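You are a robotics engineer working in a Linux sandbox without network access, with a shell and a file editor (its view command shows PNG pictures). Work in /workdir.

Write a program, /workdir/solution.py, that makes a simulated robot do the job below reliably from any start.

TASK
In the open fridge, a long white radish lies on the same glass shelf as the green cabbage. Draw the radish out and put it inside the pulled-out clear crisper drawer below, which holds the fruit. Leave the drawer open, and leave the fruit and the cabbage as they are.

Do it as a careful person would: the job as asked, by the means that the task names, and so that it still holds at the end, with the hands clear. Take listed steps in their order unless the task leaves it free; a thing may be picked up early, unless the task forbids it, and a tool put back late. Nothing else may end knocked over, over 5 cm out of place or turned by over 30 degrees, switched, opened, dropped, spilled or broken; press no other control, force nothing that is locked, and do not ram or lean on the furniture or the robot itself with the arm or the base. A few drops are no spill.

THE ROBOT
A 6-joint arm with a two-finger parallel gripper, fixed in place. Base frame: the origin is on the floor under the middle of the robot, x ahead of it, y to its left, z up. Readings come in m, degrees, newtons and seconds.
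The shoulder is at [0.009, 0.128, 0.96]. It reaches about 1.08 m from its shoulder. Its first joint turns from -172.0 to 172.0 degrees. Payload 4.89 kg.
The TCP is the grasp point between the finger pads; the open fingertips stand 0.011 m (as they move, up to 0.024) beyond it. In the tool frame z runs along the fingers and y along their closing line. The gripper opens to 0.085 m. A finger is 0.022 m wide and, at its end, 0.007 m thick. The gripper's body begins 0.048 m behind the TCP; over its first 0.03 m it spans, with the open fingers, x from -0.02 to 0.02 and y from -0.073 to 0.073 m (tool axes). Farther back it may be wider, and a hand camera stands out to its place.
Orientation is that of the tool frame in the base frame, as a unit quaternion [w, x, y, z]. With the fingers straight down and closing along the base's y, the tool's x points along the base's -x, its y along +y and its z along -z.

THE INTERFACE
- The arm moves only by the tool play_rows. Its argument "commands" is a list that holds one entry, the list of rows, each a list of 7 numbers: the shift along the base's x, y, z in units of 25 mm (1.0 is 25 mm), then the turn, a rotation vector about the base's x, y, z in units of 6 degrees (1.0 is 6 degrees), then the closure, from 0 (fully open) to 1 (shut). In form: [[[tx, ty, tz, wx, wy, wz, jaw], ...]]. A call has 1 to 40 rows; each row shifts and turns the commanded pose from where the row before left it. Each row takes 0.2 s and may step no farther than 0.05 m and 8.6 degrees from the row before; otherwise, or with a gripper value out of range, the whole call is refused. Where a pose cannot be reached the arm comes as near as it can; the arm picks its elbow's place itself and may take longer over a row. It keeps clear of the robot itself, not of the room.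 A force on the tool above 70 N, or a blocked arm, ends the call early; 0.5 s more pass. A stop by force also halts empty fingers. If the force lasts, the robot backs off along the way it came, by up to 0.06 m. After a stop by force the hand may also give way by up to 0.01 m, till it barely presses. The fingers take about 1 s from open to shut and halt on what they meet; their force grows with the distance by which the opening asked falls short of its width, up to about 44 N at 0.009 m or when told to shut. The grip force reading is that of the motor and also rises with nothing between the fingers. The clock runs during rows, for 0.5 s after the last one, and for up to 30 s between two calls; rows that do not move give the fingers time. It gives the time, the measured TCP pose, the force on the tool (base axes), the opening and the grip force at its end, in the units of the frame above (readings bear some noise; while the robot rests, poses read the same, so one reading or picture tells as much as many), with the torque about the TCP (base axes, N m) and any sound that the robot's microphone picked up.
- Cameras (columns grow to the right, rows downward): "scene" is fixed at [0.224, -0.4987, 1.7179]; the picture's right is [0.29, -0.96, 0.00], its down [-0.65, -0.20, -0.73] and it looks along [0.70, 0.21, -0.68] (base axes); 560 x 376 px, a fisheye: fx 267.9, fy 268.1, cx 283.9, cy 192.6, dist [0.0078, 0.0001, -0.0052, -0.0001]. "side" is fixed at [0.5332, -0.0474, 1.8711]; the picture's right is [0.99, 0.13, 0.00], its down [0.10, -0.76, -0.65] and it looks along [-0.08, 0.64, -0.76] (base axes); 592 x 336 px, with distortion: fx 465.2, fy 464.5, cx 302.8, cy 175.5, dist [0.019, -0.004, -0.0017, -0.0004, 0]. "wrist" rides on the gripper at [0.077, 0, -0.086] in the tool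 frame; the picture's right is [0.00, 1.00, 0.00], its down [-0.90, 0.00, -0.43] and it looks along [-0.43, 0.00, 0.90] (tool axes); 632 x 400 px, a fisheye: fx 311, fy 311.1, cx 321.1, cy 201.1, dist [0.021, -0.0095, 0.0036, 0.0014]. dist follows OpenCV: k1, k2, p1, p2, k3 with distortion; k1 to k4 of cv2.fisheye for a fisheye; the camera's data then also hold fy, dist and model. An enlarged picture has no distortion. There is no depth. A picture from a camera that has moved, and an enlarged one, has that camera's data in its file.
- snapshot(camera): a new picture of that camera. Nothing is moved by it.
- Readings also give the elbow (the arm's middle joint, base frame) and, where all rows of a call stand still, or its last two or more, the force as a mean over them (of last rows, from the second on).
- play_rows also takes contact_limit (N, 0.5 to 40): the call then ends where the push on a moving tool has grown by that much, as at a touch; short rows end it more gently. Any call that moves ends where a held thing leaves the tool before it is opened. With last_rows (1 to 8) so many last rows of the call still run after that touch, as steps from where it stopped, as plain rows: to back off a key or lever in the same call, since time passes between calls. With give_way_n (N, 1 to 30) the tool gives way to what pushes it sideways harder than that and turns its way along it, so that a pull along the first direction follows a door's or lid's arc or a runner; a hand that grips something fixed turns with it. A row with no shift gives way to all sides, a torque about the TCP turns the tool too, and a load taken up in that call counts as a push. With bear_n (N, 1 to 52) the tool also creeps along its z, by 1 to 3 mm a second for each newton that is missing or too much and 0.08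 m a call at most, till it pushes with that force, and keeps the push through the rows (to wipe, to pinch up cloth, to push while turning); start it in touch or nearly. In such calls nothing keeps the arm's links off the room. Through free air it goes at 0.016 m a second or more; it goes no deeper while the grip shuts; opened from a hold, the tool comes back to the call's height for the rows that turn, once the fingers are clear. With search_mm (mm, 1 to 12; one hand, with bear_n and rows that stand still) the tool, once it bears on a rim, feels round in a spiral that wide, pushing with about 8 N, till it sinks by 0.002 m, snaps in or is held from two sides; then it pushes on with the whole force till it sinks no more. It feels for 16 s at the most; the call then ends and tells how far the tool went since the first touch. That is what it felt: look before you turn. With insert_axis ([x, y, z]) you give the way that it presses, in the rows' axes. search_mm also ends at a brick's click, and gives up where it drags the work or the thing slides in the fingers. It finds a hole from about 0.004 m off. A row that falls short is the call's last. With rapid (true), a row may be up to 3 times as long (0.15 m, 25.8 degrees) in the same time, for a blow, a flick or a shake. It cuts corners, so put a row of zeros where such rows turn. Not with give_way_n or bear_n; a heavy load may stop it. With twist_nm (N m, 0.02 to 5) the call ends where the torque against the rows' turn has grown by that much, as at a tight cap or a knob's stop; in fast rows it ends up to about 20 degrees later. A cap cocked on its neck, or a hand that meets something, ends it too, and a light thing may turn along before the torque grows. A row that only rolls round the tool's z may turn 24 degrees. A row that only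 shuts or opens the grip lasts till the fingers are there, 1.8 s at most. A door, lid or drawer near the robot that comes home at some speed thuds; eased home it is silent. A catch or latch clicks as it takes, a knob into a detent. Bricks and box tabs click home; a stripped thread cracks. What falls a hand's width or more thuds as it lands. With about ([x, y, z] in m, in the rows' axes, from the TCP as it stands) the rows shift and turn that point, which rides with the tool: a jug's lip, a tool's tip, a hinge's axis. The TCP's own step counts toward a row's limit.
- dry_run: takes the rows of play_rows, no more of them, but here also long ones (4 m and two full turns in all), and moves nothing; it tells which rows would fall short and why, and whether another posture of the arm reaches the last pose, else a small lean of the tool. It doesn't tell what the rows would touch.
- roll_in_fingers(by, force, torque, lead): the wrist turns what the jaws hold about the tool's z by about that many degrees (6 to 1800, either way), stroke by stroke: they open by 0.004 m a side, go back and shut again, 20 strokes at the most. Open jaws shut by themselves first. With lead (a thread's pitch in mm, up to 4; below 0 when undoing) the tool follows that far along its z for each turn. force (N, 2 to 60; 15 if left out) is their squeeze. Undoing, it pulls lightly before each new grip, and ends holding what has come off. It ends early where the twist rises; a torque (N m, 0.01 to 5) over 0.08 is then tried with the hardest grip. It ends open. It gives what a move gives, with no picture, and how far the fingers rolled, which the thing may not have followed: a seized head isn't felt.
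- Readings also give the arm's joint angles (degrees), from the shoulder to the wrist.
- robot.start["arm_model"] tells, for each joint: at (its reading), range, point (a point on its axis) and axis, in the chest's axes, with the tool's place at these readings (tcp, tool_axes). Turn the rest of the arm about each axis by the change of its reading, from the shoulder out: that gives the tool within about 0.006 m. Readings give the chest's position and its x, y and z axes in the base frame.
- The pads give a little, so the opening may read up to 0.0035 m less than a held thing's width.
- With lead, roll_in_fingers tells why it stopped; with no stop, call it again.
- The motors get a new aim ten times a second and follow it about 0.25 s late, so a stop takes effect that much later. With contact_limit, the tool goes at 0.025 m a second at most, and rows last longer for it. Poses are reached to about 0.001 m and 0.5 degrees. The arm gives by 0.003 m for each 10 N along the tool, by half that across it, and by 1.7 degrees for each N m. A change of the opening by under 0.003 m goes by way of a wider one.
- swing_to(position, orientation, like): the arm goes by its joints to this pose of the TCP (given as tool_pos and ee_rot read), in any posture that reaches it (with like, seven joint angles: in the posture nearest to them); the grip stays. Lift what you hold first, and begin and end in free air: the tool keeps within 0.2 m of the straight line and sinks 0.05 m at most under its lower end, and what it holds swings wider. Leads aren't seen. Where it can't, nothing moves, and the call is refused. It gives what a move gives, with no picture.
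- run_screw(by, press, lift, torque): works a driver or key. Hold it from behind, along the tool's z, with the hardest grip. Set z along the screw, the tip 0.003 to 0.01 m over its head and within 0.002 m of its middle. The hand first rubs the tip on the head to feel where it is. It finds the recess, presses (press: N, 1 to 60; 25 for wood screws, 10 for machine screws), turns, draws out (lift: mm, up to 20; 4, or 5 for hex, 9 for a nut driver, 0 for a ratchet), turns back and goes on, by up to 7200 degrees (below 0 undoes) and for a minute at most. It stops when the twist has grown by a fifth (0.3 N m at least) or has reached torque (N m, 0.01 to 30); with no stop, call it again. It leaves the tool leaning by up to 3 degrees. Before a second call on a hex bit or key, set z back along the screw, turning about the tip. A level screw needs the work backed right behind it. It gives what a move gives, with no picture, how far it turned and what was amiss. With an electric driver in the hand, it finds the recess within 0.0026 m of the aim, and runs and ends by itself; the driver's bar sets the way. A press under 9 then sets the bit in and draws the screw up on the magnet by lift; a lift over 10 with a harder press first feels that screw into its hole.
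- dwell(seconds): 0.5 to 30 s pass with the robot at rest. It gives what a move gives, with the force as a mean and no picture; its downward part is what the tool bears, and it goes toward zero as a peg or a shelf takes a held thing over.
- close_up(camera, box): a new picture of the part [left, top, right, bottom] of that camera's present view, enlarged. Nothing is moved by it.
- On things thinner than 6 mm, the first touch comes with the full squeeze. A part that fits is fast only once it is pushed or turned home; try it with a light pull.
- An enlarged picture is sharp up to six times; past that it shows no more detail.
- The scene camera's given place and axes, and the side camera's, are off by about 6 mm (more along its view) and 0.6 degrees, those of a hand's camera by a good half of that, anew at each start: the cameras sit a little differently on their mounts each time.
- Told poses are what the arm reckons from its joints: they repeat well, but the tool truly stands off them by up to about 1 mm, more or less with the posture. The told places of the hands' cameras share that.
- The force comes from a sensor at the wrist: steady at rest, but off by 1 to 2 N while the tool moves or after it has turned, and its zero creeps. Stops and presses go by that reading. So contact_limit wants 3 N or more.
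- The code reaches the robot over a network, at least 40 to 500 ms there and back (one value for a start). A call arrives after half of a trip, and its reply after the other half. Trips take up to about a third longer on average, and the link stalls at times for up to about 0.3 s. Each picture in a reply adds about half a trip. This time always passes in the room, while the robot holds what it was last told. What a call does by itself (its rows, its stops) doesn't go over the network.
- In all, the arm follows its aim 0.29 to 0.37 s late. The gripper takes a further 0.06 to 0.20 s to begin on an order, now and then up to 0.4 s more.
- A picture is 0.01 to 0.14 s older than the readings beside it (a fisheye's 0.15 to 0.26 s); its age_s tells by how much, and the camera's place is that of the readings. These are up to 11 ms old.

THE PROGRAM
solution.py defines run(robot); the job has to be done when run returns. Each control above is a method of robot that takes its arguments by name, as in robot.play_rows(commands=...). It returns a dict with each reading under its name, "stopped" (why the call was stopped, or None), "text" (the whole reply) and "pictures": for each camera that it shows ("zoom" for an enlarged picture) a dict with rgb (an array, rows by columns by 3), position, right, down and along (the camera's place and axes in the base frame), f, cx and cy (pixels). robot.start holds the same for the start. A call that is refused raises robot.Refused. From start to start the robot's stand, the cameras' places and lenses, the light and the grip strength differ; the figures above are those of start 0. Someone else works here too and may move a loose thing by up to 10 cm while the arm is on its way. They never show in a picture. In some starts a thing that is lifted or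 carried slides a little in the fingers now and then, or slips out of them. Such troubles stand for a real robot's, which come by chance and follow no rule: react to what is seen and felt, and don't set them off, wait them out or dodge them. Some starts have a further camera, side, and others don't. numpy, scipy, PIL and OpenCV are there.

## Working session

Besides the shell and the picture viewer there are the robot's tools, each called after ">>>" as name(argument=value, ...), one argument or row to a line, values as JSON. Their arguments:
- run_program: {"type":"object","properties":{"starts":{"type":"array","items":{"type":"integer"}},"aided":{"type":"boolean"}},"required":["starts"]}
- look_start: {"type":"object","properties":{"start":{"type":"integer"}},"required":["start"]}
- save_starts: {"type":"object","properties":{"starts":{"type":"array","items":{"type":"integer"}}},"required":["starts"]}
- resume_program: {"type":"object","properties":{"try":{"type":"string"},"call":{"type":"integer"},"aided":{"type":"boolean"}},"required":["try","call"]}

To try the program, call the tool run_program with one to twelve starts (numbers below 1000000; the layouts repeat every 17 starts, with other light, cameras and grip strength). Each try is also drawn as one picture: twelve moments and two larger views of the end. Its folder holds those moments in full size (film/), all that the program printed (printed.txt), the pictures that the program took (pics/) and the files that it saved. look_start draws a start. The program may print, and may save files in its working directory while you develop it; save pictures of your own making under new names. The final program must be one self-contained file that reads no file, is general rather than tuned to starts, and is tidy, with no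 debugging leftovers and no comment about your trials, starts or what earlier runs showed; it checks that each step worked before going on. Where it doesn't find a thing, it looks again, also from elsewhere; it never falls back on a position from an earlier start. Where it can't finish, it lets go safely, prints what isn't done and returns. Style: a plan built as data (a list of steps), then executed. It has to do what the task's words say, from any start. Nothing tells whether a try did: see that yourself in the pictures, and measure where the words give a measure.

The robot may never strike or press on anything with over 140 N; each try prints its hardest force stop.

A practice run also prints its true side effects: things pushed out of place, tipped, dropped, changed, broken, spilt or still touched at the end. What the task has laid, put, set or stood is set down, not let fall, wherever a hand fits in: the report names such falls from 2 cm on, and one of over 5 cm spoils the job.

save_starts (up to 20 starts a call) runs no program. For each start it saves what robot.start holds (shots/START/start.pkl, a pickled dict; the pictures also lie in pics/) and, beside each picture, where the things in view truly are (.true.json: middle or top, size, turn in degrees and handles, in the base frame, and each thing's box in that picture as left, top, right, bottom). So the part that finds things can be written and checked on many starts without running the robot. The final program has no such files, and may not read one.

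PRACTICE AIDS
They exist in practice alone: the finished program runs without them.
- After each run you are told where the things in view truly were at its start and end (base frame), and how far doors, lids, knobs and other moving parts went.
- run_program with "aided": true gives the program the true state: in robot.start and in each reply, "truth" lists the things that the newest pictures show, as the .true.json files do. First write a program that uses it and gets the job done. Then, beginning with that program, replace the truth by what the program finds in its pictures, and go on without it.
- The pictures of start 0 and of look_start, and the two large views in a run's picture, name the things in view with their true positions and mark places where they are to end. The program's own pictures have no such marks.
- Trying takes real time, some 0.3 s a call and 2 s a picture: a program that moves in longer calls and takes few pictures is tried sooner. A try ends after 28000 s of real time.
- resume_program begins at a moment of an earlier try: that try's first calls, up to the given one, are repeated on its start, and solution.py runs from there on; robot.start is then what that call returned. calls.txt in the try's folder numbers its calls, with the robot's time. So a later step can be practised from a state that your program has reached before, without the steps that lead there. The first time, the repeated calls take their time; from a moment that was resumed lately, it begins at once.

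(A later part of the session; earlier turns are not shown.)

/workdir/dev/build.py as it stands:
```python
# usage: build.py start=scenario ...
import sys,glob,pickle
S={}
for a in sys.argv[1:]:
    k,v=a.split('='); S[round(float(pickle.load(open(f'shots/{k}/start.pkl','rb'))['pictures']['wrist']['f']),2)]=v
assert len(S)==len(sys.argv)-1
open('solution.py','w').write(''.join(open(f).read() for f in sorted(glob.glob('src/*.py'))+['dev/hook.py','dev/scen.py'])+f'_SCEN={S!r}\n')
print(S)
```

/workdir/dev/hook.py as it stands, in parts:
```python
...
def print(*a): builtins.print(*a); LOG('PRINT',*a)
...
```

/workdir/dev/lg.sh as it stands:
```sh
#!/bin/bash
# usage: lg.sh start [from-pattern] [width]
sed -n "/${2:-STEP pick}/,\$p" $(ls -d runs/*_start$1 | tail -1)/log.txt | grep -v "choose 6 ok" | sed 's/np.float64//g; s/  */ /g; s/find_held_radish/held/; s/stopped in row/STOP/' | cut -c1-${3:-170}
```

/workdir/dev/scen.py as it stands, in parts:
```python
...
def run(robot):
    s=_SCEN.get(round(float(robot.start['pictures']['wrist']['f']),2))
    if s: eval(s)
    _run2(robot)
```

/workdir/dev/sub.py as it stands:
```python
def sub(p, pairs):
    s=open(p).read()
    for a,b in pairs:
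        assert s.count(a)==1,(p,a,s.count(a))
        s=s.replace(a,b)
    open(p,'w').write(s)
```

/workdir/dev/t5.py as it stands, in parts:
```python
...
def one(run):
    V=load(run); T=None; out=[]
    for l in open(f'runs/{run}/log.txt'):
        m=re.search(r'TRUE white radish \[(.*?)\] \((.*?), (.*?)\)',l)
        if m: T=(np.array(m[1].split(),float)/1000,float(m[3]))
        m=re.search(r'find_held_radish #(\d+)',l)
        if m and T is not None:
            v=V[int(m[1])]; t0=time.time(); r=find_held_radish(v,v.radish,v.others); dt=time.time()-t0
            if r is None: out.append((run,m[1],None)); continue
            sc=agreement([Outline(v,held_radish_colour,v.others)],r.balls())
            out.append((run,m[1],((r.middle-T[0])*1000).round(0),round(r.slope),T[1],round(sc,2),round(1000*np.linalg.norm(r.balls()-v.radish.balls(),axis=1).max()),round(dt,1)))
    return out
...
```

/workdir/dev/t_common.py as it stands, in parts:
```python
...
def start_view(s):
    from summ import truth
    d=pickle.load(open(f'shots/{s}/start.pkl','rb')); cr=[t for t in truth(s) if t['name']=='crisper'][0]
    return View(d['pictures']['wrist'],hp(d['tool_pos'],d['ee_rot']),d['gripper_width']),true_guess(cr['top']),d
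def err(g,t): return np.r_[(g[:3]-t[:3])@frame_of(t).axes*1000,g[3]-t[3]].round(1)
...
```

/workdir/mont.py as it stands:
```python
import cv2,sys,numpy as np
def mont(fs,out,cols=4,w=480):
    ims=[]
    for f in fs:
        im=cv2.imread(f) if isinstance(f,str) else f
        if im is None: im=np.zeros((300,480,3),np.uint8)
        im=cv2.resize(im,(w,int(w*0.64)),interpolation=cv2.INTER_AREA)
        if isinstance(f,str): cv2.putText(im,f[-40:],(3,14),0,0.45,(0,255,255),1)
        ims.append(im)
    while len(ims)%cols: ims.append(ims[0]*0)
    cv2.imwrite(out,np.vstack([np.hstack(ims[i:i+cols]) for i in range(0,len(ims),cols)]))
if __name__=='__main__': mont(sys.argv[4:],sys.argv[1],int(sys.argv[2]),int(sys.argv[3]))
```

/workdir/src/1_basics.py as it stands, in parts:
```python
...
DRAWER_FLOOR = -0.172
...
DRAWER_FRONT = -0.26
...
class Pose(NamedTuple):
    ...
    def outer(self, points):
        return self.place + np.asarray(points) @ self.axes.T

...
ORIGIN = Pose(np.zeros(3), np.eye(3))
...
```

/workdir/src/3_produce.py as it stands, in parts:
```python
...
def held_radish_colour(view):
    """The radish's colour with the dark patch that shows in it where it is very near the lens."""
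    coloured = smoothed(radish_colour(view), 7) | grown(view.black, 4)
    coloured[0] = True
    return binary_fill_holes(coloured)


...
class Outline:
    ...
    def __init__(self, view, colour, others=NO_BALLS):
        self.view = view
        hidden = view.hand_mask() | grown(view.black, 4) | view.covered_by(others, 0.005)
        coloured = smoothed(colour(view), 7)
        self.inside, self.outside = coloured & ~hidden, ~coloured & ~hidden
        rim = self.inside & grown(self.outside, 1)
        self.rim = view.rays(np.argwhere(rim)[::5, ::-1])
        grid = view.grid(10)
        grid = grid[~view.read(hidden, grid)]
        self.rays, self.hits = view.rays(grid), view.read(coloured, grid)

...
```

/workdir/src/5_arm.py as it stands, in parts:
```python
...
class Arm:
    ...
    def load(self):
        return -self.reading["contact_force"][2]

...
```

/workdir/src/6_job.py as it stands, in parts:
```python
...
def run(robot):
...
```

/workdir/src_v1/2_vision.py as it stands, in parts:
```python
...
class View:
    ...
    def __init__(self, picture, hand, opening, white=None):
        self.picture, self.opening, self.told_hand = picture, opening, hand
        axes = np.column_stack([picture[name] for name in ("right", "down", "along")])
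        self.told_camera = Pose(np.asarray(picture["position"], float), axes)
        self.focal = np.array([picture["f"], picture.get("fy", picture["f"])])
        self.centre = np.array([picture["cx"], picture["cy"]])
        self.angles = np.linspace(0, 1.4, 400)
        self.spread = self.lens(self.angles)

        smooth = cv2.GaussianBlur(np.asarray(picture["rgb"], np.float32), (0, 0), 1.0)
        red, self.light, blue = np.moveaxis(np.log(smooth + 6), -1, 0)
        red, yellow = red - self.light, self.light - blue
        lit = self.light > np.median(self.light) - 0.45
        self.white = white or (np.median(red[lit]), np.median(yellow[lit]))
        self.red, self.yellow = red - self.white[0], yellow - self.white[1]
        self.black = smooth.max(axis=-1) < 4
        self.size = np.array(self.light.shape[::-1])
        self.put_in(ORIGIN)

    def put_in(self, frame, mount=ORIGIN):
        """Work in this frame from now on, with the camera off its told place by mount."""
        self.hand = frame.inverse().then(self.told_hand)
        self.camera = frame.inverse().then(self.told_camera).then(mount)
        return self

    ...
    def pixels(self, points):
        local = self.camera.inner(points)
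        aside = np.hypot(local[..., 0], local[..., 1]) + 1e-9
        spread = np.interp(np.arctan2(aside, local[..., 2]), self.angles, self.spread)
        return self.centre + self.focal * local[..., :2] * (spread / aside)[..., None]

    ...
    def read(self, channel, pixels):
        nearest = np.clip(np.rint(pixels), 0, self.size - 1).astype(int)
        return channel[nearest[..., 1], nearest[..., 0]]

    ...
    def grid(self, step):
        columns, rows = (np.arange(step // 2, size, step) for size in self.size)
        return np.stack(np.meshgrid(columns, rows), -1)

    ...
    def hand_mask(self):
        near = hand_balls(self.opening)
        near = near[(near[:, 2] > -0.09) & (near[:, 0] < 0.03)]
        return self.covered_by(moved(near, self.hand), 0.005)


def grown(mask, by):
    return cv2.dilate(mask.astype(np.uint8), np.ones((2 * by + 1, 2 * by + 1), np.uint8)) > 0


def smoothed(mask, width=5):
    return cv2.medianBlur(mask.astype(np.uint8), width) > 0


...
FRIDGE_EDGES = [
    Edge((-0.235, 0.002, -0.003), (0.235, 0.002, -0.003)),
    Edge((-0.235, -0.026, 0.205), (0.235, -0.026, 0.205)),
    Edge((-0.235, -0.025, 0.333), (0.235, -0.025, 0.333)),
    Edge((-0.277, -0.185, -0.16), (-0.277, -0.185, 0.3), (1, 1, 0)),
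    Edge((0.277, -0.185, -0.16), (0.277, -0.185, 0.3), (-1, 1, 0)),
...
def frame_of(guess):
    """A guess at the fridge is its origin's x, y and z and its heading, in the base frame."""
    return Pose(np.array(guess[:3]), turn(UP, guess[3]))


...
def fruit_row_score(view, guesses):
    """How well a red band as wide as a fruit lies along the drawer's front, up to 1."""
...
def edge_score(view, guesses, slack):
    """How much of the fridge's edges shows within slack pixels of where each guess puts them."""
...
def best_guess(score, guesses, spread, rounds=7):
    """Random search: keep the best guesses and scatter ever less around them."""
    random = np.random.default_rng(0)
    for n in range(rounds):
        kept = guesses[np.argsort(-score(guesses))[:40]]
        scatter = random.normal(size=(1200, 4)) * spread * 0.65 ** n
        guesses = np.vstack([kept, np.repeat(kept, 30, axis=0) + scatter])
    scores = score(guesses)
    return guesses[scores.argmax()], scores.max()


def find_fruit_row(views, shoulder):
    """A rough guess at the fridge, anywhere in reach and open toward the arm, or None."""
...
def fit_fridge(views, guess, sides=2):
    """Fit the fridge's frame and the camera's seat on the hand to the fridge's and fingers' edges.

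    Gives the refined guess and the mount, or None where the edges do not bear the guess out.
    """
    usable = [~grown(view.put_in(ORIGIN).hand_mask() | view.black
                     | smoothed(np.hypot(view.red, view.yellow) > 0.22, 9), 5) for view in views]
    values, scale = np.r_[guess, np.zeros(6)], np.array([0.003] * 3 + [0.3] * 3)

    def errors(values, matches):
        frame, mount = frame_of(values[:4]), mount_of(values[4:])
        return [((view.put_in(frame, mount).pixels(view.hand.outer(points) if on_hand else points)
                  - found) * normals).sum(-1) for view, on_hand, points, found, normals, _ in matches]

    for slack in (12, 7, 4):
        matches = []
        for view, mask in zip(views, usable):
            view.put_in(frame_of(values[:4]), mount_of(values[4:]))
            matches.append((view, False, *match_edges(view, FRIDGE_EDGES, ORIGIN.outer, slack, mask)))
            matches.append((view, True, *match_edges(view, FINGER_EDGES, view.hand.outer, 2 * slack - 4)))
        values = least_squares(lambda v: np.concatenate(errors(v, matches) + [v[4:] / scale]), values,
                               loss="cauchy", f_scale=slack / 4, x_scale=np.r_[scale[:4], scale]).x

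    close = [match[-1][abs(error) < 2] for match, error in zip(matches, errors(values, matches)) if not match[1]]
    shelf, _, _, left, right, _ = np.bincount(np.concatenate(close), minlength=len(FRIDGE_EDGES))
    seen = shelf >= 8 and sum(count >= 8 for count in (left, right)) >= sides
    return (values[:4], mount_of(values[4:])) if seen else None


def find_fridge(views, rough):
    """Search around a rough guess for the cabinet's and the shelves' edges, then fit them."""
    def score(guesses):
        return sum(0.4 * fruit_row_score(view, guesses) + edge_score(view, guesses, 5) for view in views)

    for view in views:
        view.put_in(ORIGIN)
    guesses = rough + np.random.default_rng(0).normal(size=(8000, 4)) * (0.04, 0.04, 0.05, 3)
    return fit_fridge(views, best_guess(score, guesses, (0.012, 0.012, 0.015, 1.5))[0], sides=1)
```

```bash
cd /workdir && sed -i "s/round(float(robot.start\['pictures'\]\['wrist'\]\['f'\]),2)/tuple(round(float(x),3) for x in robot.start['tool_pos'])/" dev/scen.py && sed -i "s/round(float(pickle.load(open(f'shots\/{k}\/start.pkl','rb'))\['pictures'\]\['wrist'\]\['f'\]),2)/tuple(round(float(x),3) for x in pickle.load(open(f'shots\/{k}\/start.pkl','rb'))['tool_pos'])/" dev/build.py && python - <<'E'
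import pickle
for k in range(35,47):
    d=pickle.load(open(f'shots/{k}/start.pkl','rb')); print(k,d['tool_pos'],d['pictures']['wrist']['f'],d['pictures']['scene']['f'],d['gripper_width'])
E
head -14 runs/016_start35/log.txt | cut -c1-150; cat dev/t1.py; for s in 35 36 37 38 39 40; do dev/lg.sh $s "STEP pick" 120 | grep "TRUE\|settled" | tr -d '\n' | sed 's/TRUE white radish//g'; echo; done
```

```text
35 [0.3018, 0.2443, 1.3436] 311.0 267.9 0.0851
36 [0.2635, 0.2843, 1.343] 311.0 267.9 0.0851
37 [0.2444, 0.3015, 1.3439] 311.0 267.9 0.0851
38 [0.3806, 0.0744, 1.3435] 311.0 267.9 0.0853
39 [0.2788, 0.3748, 1.2301] 311.0 267.9 0.0852
40 [0.0982, 0.3754, 1.3818] 311.0 267.9 0.0853
41 [0.0954, 0.3764, 1.3442] 311.0 267.9 0.0853
42 [0.0727, 0.3808, 1.3831] 311.0 267.9 0.0853
43 [0.3738, 0.1021, 1.4016] 311.0 267.9 0.0851
44 [0.2053, 0.3295, 1.3442] 311.0 267.9 0.0851
45 [0.3515, 0.1644, 1.3437] 311.0 267.9 0.0853
46 [0.3658, 0.2393, 1.2292] 311.0 267.9 0.0851
STEP spot the fridge
STEP face the fridge
   t 8.5 17 [ -30. -317.  230.] p62 h5 F [-0.4  0.6 -0.1] w 0.0851 0.0  
PRINT Could not face the fridge: the fridge's shelves and sides do not show.
STEP spot the fridge
STEP face the fridge
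   t 17.5 11 [ -32. -278.  230.] p62 h7 F [-0.4  0.9  0.4] w 0.0851 0.2  
STEP measure the fridge
  choose 6 ok (48, 7, np.float64(34.7), ['[ -40. -210.  160.] p75 h-0']) 0.0
   t 23.9 7 [ -40. -209.  160.] p75 h0 F [ 0.1  0.2 -0.2] w 0.0851 0.1  
  choose 6 ok (33, 7, np.float64(27.2), ['[ -40. -160.  125.] p88 h-0']) 0.0
   t 27.6 3 [ -40. -160.  124.] p88 h0 F [-0.3  0.1 -0.1] w 0.0851 0.1  
  choose 6 ok (38, 0, np.float64(28.2), ['[  60. -130.  125.] p90 h-0']) 0.0
   t 31.8 5 [  60. -130.  125.] p90 h0 F [-0.9  0.6 -0.9] w 0.0851 0.1  
exec(open('dev/t_common.py').read())
sh=np.array([0.06,0,0.96]);E=[]
for s in range(60):
    v,t,d=start_view(s); t0=time.time(); g=find_fruit_row([v],sh)
    if g is None: print(s,'none'); continue
    az=lambda g: heading_of(frame_of(g).outer([0,-0.23,0])-sh)
    E.append([s,*err(g,t),az(g)-az(t),fruit_row_score(v,g[None])[0],fruit_row_score(v,t[None])[0],time.time()-t0])
E=np.array(E); print(E.mean(0).round(2),E.std(0).round(2),E.min(0).round(2),E.max(0).round(2),sep='\n')
print(E[np.argsort(-abs(E[:,3]))[:4]].round(2))
  [39. 9. 49.] (-138.0, 0)  [ 8. -35. 47.] (-150.0, 0)  [ -17. -102. 47.] (176.0, 0)  [ 1. -115. 47.] (138.0, 1)  [ 2. -114. -3.] (138.0, 1)  [ 1. -112. -55.] (138.0, 1)  [ 2. -110. -106.] (138.0, 1)  [ 1. -111. -135.] (138.0, 0)
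  [40. 6. 48.] (-138.0, 1)  [ 9. -37. 47.] (-150.0, 1)  [ -16. -101. 47.] (177.0, 1)  [ 4. -117. 47.] (139.0, 1)  [ 6. -117. -7.] (138.0, 6)  [ 8. -119. -59.] (138.0, 6)  [ 8. -119. -99.] (138.0, 6)  [ 8. -119. -133.] (139.0, 2)  [ 8. -119. -135.] (138.0, 2)  [ 8. -118. -135.] (138.0, 0)
  [36. 10. 48.] (-138.0, 0)  [ 22. -35. 48.] (-150.0, 0)  [ 4. -102. 49.] (177.0, 0)  [ 4. -116. 49.] (139.0, 0)  [ 5. -114. -2.] (139.0, 0)  [ 5. -113. -54.] (139.0, 0)  [ 6. -111. -104.] (139.0, 0)  [ 6. -110. -135.] (139.0, 0)
  [39. 10. 49.] (-138.0, 1)  [ 8. -35. 47.] (-150.0, 1)  [ -15. -102. 48.] (176.0, 0)  [ 4. -116. 47.] (138.0, 0)  [ 7. -115. -3.] (138.0, 0)  [ 8. -115. -54.] (138.0, 0)  [ 9. -115. -104.] (138.0, 0)  [ 9. -115. -135.] (138.0, 0)
  [38. 16. 36.] (-138.0, 1)  [38. 5. 48.] (-138.0, 1)  [ 8. -38. 47.] (-150.0, 1)  [ -14. -102. 47.] (177.0, 1)  [ 5. -117. 47.] (139.0, 1)  [ 5. -118. -3.] (139.0, 1)  [ 5. -119. -54.] (139.0, 1)  [ 5. -121. -104.] (139.0, 1)  [ 5. -120. -136.] (139.0, 1)
  [38. 7. 49.] (-138.0, 0)  [ 6. -37. 48.] (-150.0, 0)  [ -16. -102. 48.] (176.0, 0)  [ 4. -116. 47.] (139.0, 0)  [ 4. -116. -3.] (139.0, 0)  [ 4. -116. -55.] (139.0, 0)  [ 3. -115. -106.] (139.0, 0)  [ 2. -114. -135.] (139.0, 0)
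```

```bash
cd /workdir && cat > dev/t7.py <<'E'
# find_fridge on start view + first look of each run
exec(open('dev/t_common.py').read())
from multiprocessing import Pool
def one(run):
    s=int(run.split('start')[1])
    if s>=60: return None
    v0,t,d=start_view(s); v1=load(run)[0]; base=np.add(d['chest position'],d['arm_model']['point'][0])
    g=find_fruit_row([v0],base); t0=time.time(); f=find_fridge([v0,v1],g)
    return s,err(g,t),f and err(f[0],t),round(time.time()-t0,1)
runs={d.split('start')[1]:d[5:] for d in sorted(glob.glob('runs/01[2-9]*'))}
for r in Pool(2).map(one,list(runs.values())):
    if r: print(*r)
E
OMP_NUM_THREADS=1 python dev/t7.py; python dev/t1.py
```

```text
16 [ 19.9  33.8 -52.7  -0.7] [-0.1  0.9  0.7  0.2] 1.1
2 [-14.6  -4.5  -7.5   0. ] [1.8 0.1 0.5 0.3] 1.1
4 [ -2.9  -2.3 -13.3   0.2] [2.1 1.7 0.4 0.2] 1.1
5 [-21.6   1.9 -16.9   0.3] [0.8 1.1 0.7 0.2] 1.1
24 [-9.6 -5.2  7.4  0.9] [-0.2  0.3  0.3  0.5] 1.1
25 [-15.    6.5 -21.7  -0.7] [-6.5  8.7  2.3  0.1] 1.1
26 [-23.7   2.  -13.5   0.5] [ 3.9  0.4 -0.2  0.4] 1.1
27 [-14.9  -6.4 -10.    1.1] [ 0.7 -0.1 -1.9 -0.2] 1.1
28 [-10.8  14.1 -14.3   0.1] [6.7 1.3 0.3 0.9] 1.2
29 [-19.6   9.2 -23.7  -0.5] [-0.   1.2 -1.1 -0. ] 1.1
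30 [-27.  -28.9  23.4   1.3] [1.9 1.5 0.6 0.4] 1.1
31 [-25.5 -19.7  19.    2.5] [ 2.8 -0.3  0.1  0.4] 1.1
32 [ 18.   26.6 -47.3  -0.2] [0.6 2.  0.4 0.3] 1.1
33 [  8.2  11.5 -12.5   0.7] [ 3.6  1.  -0.1  0.7] 1.2
34 [  6.6 -29.8  22.8   0.9] [-0.8  1.4  0.4  0.2] 1.1
54 [ 152.8   92.7 -154.7   -0.6] None 1.1
35 [-67.2 -54.9  76.6  -0. ] None 1.1
36 [ -8.6  22.6 -41.3  -0.2] [ 0.7  0.4 -0.4  0.2] 1.2
37 [ 12.2  29.5 -30.1  -0.4] [ 0.4  0.7 -0.1  0. ] 1.1
38 [-8.7 -5.8 -1.1  1.1] [ 3.7 -0.5 -1.3  0.6] 1.1
39 [ 25.8  28.6 -77.3   0. ] [1.5 0.9 1.6 0.4] 1.0
40 [-22.7  -7.7   4.9   1. ] [1.6 0.1 0.8 0.5] 1.1
[ 29.5   -3.43   1.72 -13.1    0.52  -0.01   0.83   0.52   0.3 ]
[17.32 35.99 29.06 40.51  0.93  4.05  0.1   0.19  0.03]
[   0.    -69.5   -89.4  -154.7    -0.7   -15.37    0.65    0.06    0.26]
[ 59.   151.    92.8   90.4    4.2    8.38   1.04   0.92   0.37]
[[  54.    151.     92.8  -154.7    -0.3   -15.37    0.73    0.26    0.29]
 [   9.     40.3    71.8  -110.7    -0.1    -4.66    0.96    0.51    0.28]
 [  53.     92.4    67.   -109.9     1.1   -11.12    0.65    0.53    0.29]
 [  48.    -69.5   -54.1    90.4     0.2     8.38    0.77    0.41    0.32]]
```

```bash
cd /workdir && python - <<'E'
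import sys; sys.path.insert(0,'dev')
from sub import sub
sub('src/2_vision.py',[('''    """Search around a rough guess for the cabinet's and the shelves' edges, then fit them."""''',
'''    """Search for the cabinet's edges round a rough guess, mostly along its line of sight, and fit them."""'''),
('''    guesses = rough + np.random.default_rng(0).normal(size=(8000, 4)) * (0.04, 0.04, 0.05, 3)
''','''    random = np.random.default_rng(0)
    sight = frame_of(rough).outer((0, DRAWER_FRONT, DRAWER_FLOOR)) - views[0].camera.place
    guesses = rough + random.normal(size=(12000, 4)) * (0.025, 0.025, 0.025, 2.5)
    guesses[:, :3] += random.normal(0, 0.2, (len(guesses), 1)) * sight
'''),
('''    Gives the refined guess and the mount, or None where the edges do not bear the guess out.''',
'''    Gives the refined guess and the mount, or None unless the lowest shelf and so many of the
    cabinet's sides bear the guess out.''')])
E
OMP_NUM_THREADS=1 python dev/t7.py | awk '{printf "%s | ", $0; if (NR%2==0) print ""}' | sed 's/  */ /g'
python dev/build.py "35=_drop(-19,2)" "36=_drop(-19,0)" "37=_drop(-35,0)" "38=_drop(-52,0)" "39=_drop(-90,0)" "40=_move(-0.1,0,0)" && python -c "import solution"
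```

```text
16 [ 19.9 33.8 -52.7 -0.7] [-0.2 1. 0.6 0.2] 1.4 | 2 [-14.6 -4.5 -7.5 0. ] [1.9 0. 0.4 0.3] 1.4 | 
4 [ -2.9 -2.3 -13.3 0.2] [1.9 1.5 0.5 0.1] 1.4 | 5 [-21.6 1.9 -16.9 0.3] [0.8 1. 0.7 0.2] 1.4 | 
24 [-9.6 -5.2 7.4 0.9] [-0.9 0.8 0.3 0.4] 1.3 | 25 [-15. 6.5 -21.7 -0.7] None 1.3 | 
26 [-23.7 2. -13.5 0.5] [ 3.5 0.5 -0.2 0.5] 1.3 | 27 [-14.9 -6.4 -10. 1.1] [ 1.3 -0.4 -2. -0.1] 1.3 | 
28 [-10.8 14.1 -14.3 0.1] [5.6 1.8 0.4 0.8] 1.3 | 29 [-19.6 9.2 -23.7 -0.5] [ 0.8 1.4 -1. 0.1] 1.4 | 
30 [-27. -28.9 23.4 1.3] [1.9 1.5 0.6 0.4] 1.4 | 31 [-25.5 -19.7 19. 2.5] [ 2.8 -0.4 0.1 0.5] 1.3 | 
32 [ 18. 26.6 -47.3 -0.2] [0.6 2. 0.5 0.3] 1.3 | 33 [ 8.2 11.5 -12.5 0.7] [ 3.4 1. -0.2 0.7] 1.4 | 
34 [ 6.6 -29.8 22.8 0.9] [-0.5 1.4 0.3 0.2] 1.4 | 54 [ 152.8 92.7 -154.7 -0.6] [14.3 12.2 -4.7 0.2] 1.3 | 
35 [-67.2 -54.9 76.6 -0. ] None 1.4 | 36 [ -8.6 22.6 -41.3 -0.2] [ 0.6 0.6 -0.3 0.2] 1.5 | 
37 [ 12.2 29.5 -30.1 -0.4] [ 0.6 0.6 -0.2 0. ] 1.4 | 38 [-8.7 -5.8 -1.1 1.1] [ 3.9 -0.3 -1.4 0.6] 1.3 | 
39 [ 25.8 28.6 -77.3 0. ] [1.6 0.8 1.6 0.4] 1.3 | 40 [-22.7 -7.7 4.9 1. ] [1.9 0.2 0.9 0.5] 1.4 | 
{(0.302, 0.244, 1.344): '_drop(-19,2)', (0.264, 0.284, 1.343): '_drop(-19,0)', (0.244, 0.301, 1.344): '_drop(-35,0)', (0.381, 0.074, 1.343): '_drop(-52,0)', (0.279, 0.375, 1.23): '_drop(-90,0)', (0.098, 0.375, 1.382): '_move(-0.1,0,0)'}
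```

```bash
cd /workdir && cat > dev/t8.py <<'E'
exec(open('dev/t_common.py').read())
ims=[]
for run in sys.argv[1:]:
    s=int(run.split('start')[1]); v0,t,d=start_view(s); v1=load(run)[0]; base=np.add(d['chest position'],d['arm_model']['point'][0])
    g=find_fruit_row([v0],base); G=[]
    _ff=fit_fridge
    def fit_fridge(views,guess,sides=2): G.append(guess); return _ff(views,guess,sides)
    f=find_fridge([v0,v1],g); fit_fridge=_ff
    ft=_ff([v0,v1],t,1)
    print(run,'search',err(G[0],t),'from truth',ft and err(ft[0],t))
    for v in (v0,v1):
        v.put_in(ORIGIN); print('  ',[ (fruit_row_score(v,x[None]).round(2),edge_score(v,x[None],5).round(2)) for x in (G[0],t)])
        im=np.ascontiguousarray((255*(v.picture['rgb'][...,::-1]/255)**0.7).astype('uint8'))
        for x,col in ((G[0],(0,0,255)),(t,(0,255,0))):
            for e in FRIDGE_EDGES:
                for p in v.pixels(frame_of(x).outer(np.linspace(e.start,e.end,15))): cv2.circle(im,tuple(int(c) for c in p),2,col,-1)
        ims.append(im)
mont(ims,'m.png',2,560)
E
python dev/t8.py 014_start25 016_start35 014_start54
```

```text
014_start25 search [-4.7  0.5  0.5 -0.2] from truth None
   [(array([0.83], dtype=float32), array([0.14], dtype=float32)), (array([0.74], dtype=float32), array([0.12], dtype=float32))]
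   [(array([0.57], dtype=float32), array([0.52], dtype=float32)), (array([0.51], dtype=float32), array([0.48], dtype=float32))]
016_start35 search [-8.2 -4.3 -3.2 -0.1] from truth None
   [(array([0.69], dtype=float32), array([0.26], dtype=float32)), (array([0.25], dtype=float32), array([0.26], dtype=float32))]
   [(array([0.5], dtype=float32), array([0.52], dtype=float32)), (array([0.23], dtype=float32), array([0.54], dtype=float32))]
014_start54 search [-2.9 -1.5 -6.6  0.6] from truth [14.5 12.2 -4.7  0.2]
   [(array([0.62], dtype=float32), array([0.25], dtype=float32)), (array([0.26], dtype=float32), array([0.19], dtype=float32))]
   [(array([0.65], dtype=float32), array([0.24], dtype=float32)), (array([0.68], dtype=float32), array([0.23], dtype=float32))]
```

View /workdir/m.png

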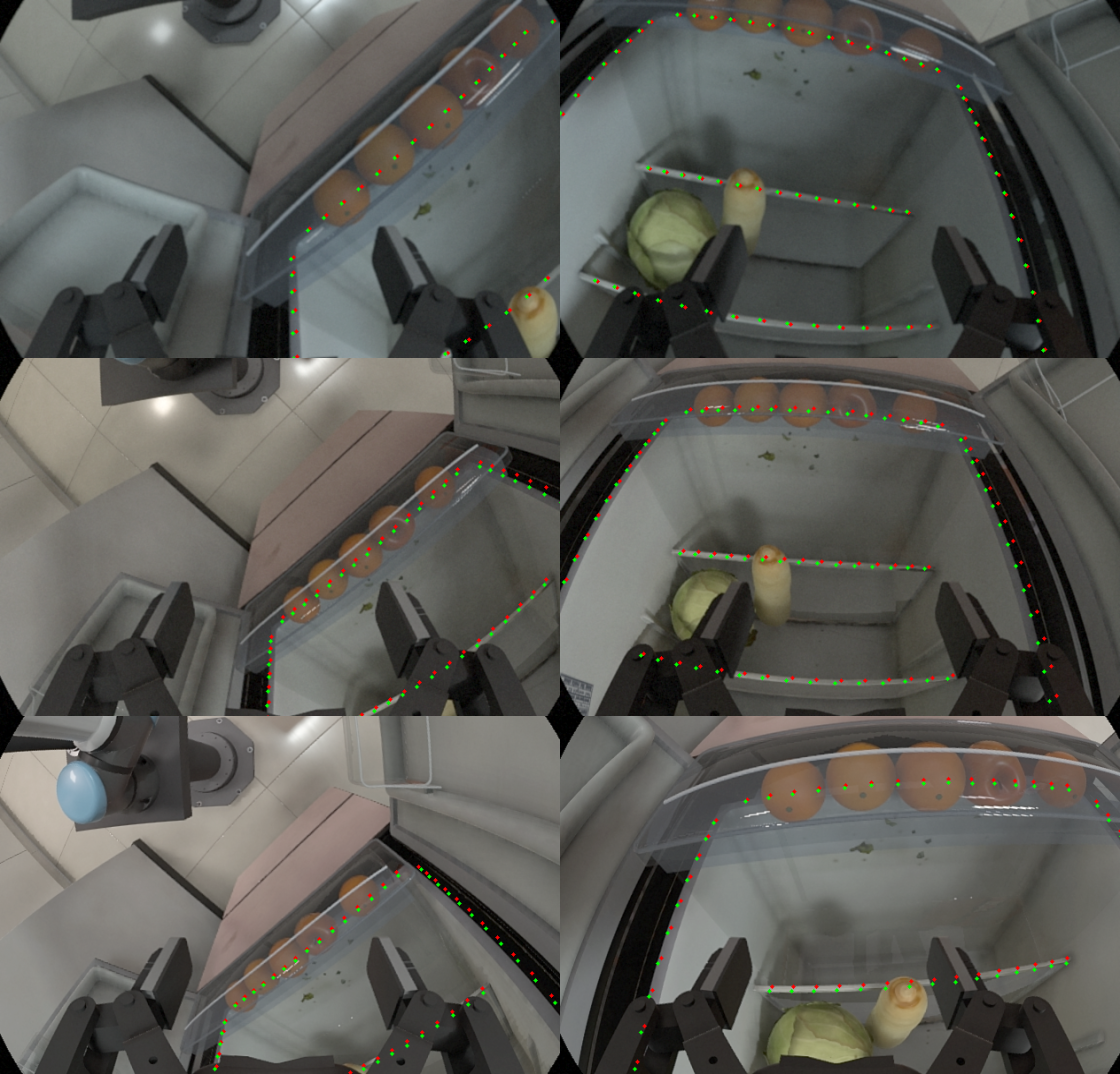

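```bash
cd /workdir && cat > dev/t9.py <<'E'
exec(open('dev/t_common.py').read())
src=open('src/2_vision.py').read()
a=src.index('def fit_fridge'); b=src.index('def find_fridge')
exec(src[a:b].replace("    shelf, _, _, left","    print(err(values[:4],t),values[4:].round(4),[np.bincount(m[-1],minlength=6) for m in matches],[np.bincount(c,minlength=6) for c in close],[u.mean().round(2) for u in usable],[v.opening for v in views])\n    shelf, _, _, left"))
for run in sys.argv[1:]:
    s=int(run.split('start')[1]); v0,t,d=start_view(s); v1=load(run)[0]
    fit_fridge([v0,v1],t,1); fit_fridge([v1],t,1)
E
python dev/t9.py 014_start25 016_start35 014_start54 016_start36 | sed 's/array//g; s/np.float64//g; s/  */ /g'
```

```text
[2.3 1.3 1.1 0.6] [ 0.0026 0.0007 0.0033 -0.0596 0.1486 -0.3552] [([1, 0, 0, 0, 3, 3]), ([7, 8, 8, 7, 7, 8]), ([25, 19, 0, 6, 4, 1]), ([6, 8, 6, 7, 8, 8])] [([1, 0, 0, 0, 3, 0]), ([22, 19, 0, 6, 4, 0])] [(0.7), (0.66)] [0.0852, 0.0852]
[4.2 1.1 0.9 0.8] [ 0.0026 0.0011 0.0035 0.035 0.0676 -0.3691] [([25, 19, 0, 6, 2, 2]), ([6, 8, 6, 7, 8, 8])] [([24, 19, 0, 6, 2, 2])] [(0.66)] [0.0852]
[-0.4 -0.1 -1.2 -0.4] [-0. 0.0014 0.0013 0.1403 -0.0112 0.047 ] [([9, 0, 0, 0, 3, 2]), ([8, 8, 8, 8, 6, 8]), ([24, 16, 0, 4, 3, 2]), ([7, 8, 6, 8, 8, 8])] [([8, 0, 0, 0, 3, 0]), ([21, 15, 0, 4, 3, 2])] [(0.74), (0.66)] [0.0851, 0.0851]
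[-1.2 1. -0.9 -0.6] [-0.0003 0.0012 0.0016 -0.0167 0.0209 0.1273] [([24, 16, 0, 4, 4, 2]), ([8, 8, 6, 8, 8, 8])] [([21, 15, 0, 4, 4, 2])] [(0.66)] [0.0851]
[14.5 12.2 -4.7 0.2] [ 0.0031 0.0014 -0.0042 -0.0543 0.1336 0.252 ] [([0, 0, 0, 9, 6, 0]), ([7, 8, 8, 7, 6, 8]), ([16, 0, 0, 0, 5, 0]), ([8, 8, 8, 8, 8, 8])] [([0, 0, 0, 9, 5, 0]), ([16, 0, 0, 0, 5, 0])] [(0.72), (0.62)] [0.0853, 0.0853]
[-2.6 -4. 0.6 0.2] [ 0.0029 0.0015 -0.0042 -0.0547 0.1549 0.1898] [([17, 0, 0, 0, 5, 1]), ([8, 8, 8, 7, 8, 8])] [([17, 0, 0, 0, 5, 1])] [(0.62)] [0.0853]
[ 0.9 0.4 -0.3 0.2] [-0.0023 0.0045 -0.0062 -0.334 0.0867 -0.0449] [([12, 0, 0, 11, 12, 1]), ([8, 8, 8, 8, 8, 8]), ([26, 7, 0, 21, 12, 1]), ([8, 8, 8, 8, 8, 8])] [([12, 0, 0, 11, 12, 1]), ([26, 7, 0, 21, 12, 1])] [(0.75), (0.68)] [0.0851, 0.0851]
[ 2.2 0.6 -0.4 0.5] [-0.0023 0.0044 -0.0064 -0.3403 0.0414 -0.0705] [([25, 6, 0, 21, 12, 2]), ([8, 8, 8, 8, 8, 8])] [([25, 6, 0, 21, 12, 1])] [(0.68)] [0.0851]
```

```bash
cd /workdir && python - <<'E'
import sys; sys.path.insert(0,'dev')
from sub import sub
sub('src/2_vision.py',[('''        self.black = smooth.max(axis=-1) < 4
        self.size = np.array(self.light.shape[::-1])
''','''        self.size = np.array(self.light.shape[::-1])
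        outermost = np.linalg.norm(self.grid(1) - self.centre, axis=-1) > self.size[0] / 2
        self.corners = grown(outermost & (smooth.max(axis=-1) < 4), 4)
        self.colourful = smoothed((np.hypot(self.red, self.yellow) > 0.22) & (smooth.max(axis=-1) > 25), 9)
'''),
('''    usable = [~grown(view.put_in(ORIGIN).hand_mask() | view.black
                     | smoothed(np.hypot(view.red, view.yellow) > 0.22, 9), 5) for view in views]
''','''    usable = [~grown(view.put_in(ORIGIN).hand_mask() | view.corners | view.colourful, 5) for view in views]
''')])
sub('src/3_produce.py',[("| grown(view.black, 4)\n","| view.corners\n"),("| grown(view.black, 4) |","| view.corners |")])
E
python dev/t9.py 014_start25 016_start35 014_start54 | sed 's/array//g; s/np.float64//g; s/  */ /g' | awk 'NR%2==1'; OMP_NUM_THREADS=1 python dev/t7.py | sed 's/\[[^]]*\]//; s/  */ /g' | tr '\n' '|'
```

```text
[1.4 0.9 1.1 0.5] [ 0.0023 0.0008 0.0033 -0.0582 0.2506 -0.3689] [([1, 0, 0, 0, 7, 1]), ([7, 8, 8, 7, 7, 8]), ([24, 19, 0, 18, 7, 2]), ([6, 8, 6, 7, 8, 8])] [([1, 0, 0, 0, 7, 0]), ([21, 19, 0, 18, 7, 1])] [(0.71), (0.69)] [0.0852, 0.0852]
[-0.5 0.8 -0.7 -0.3] [-0. 0.0011 0.0012 -0.0115 0.0397 0.0151] [([9, 0, 0, 7, 7, 2]), ([8, 8, 8, 8, 6, 8]), ([24, 17, 0, 18, 16, 2]), ([7, 8, 6, 8, 8, 8])] [([8, 0, 0, 7, 7, 0]), ([22, 16, 0, 18, 16, 2])] [(0.75), (0.72)] [0.0851, 0.0851]
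[ 2. -0.3 -0.8 0.4] [ 0.0032 0.0013 -0.0042 -0.0756 0.079 0.2273] [([ 0, 0, 0, 20, 6, 1]), ([7, 8, 8, 7, 6, 8]), ([18, 0, 0, 0, 11, 2]), ([8, 8, 8, 8, 8, 8])] [([ 0, 0, 0, 20, 2, 1]), ([18, 0, 0, 0, 11, 0])] [(0.74), (0.65)] [0.0853, 0.0853]
16 [-0.2 1. 0.6 0.2] 1.4|2 [1.6 0.2 0.4 0.3] 1.3|4 [1.4 1.1 0.1 0.1] 1.3|5 [0.8 1. 0.7 0.2] 1.4|24 [-0.7 0.5 0.2 0.4] 1.3|25 [1.5 1.1 1.3 0.5] 1.3|26 [ 3.5 0.5 -0.2 0.5] 1.4|27 [ 0.5 0.6 -1.3 -0. ] 1.4|28 [1.2 3.4 0.4 0.7] 1.4|29 [ 0.5 1.4 -1. 0.1] 1.4|30 [-0.1 2.2 0.9 0.2] 1.4|31 [1. 0.2 0.2 0.2] 1.4|32 [0.3 2. 0.4 0.3] 1.5|33 [-0.6 1.4 0.1 0.5] 1.4|34 [0.3 0.8 0.1 0.3] 1.3|54 [ 1.3 -0.7 -0.8 0.5] 1.5|35 [-0.5 0.8 -0.6 -0.3] 1.4|36 [ 0.6 0.6 -0.3 0.2] 1.4|37 [ 0.6 0.6 -0.1 0. ] 1.3|38 [ 3. 0.5 -0.8 0.6] 1.3|39 [1.5 0.8 1.5 0.4] 1.2|40 [1.6 0.2 0.8 0.5] 1.4|
```

```bash
cd /workdir && python dev/build.py "35=_drop(-19,2)" "36=_drop(-19,0)" "37=_drop(-35,0)" "38=_drop(-52,0)" "39=_drop(-90,0)" "40=_move(-0.1,0,0)" >/dev/null && python -c "import solution" && echo ok
```

```text
ok
```

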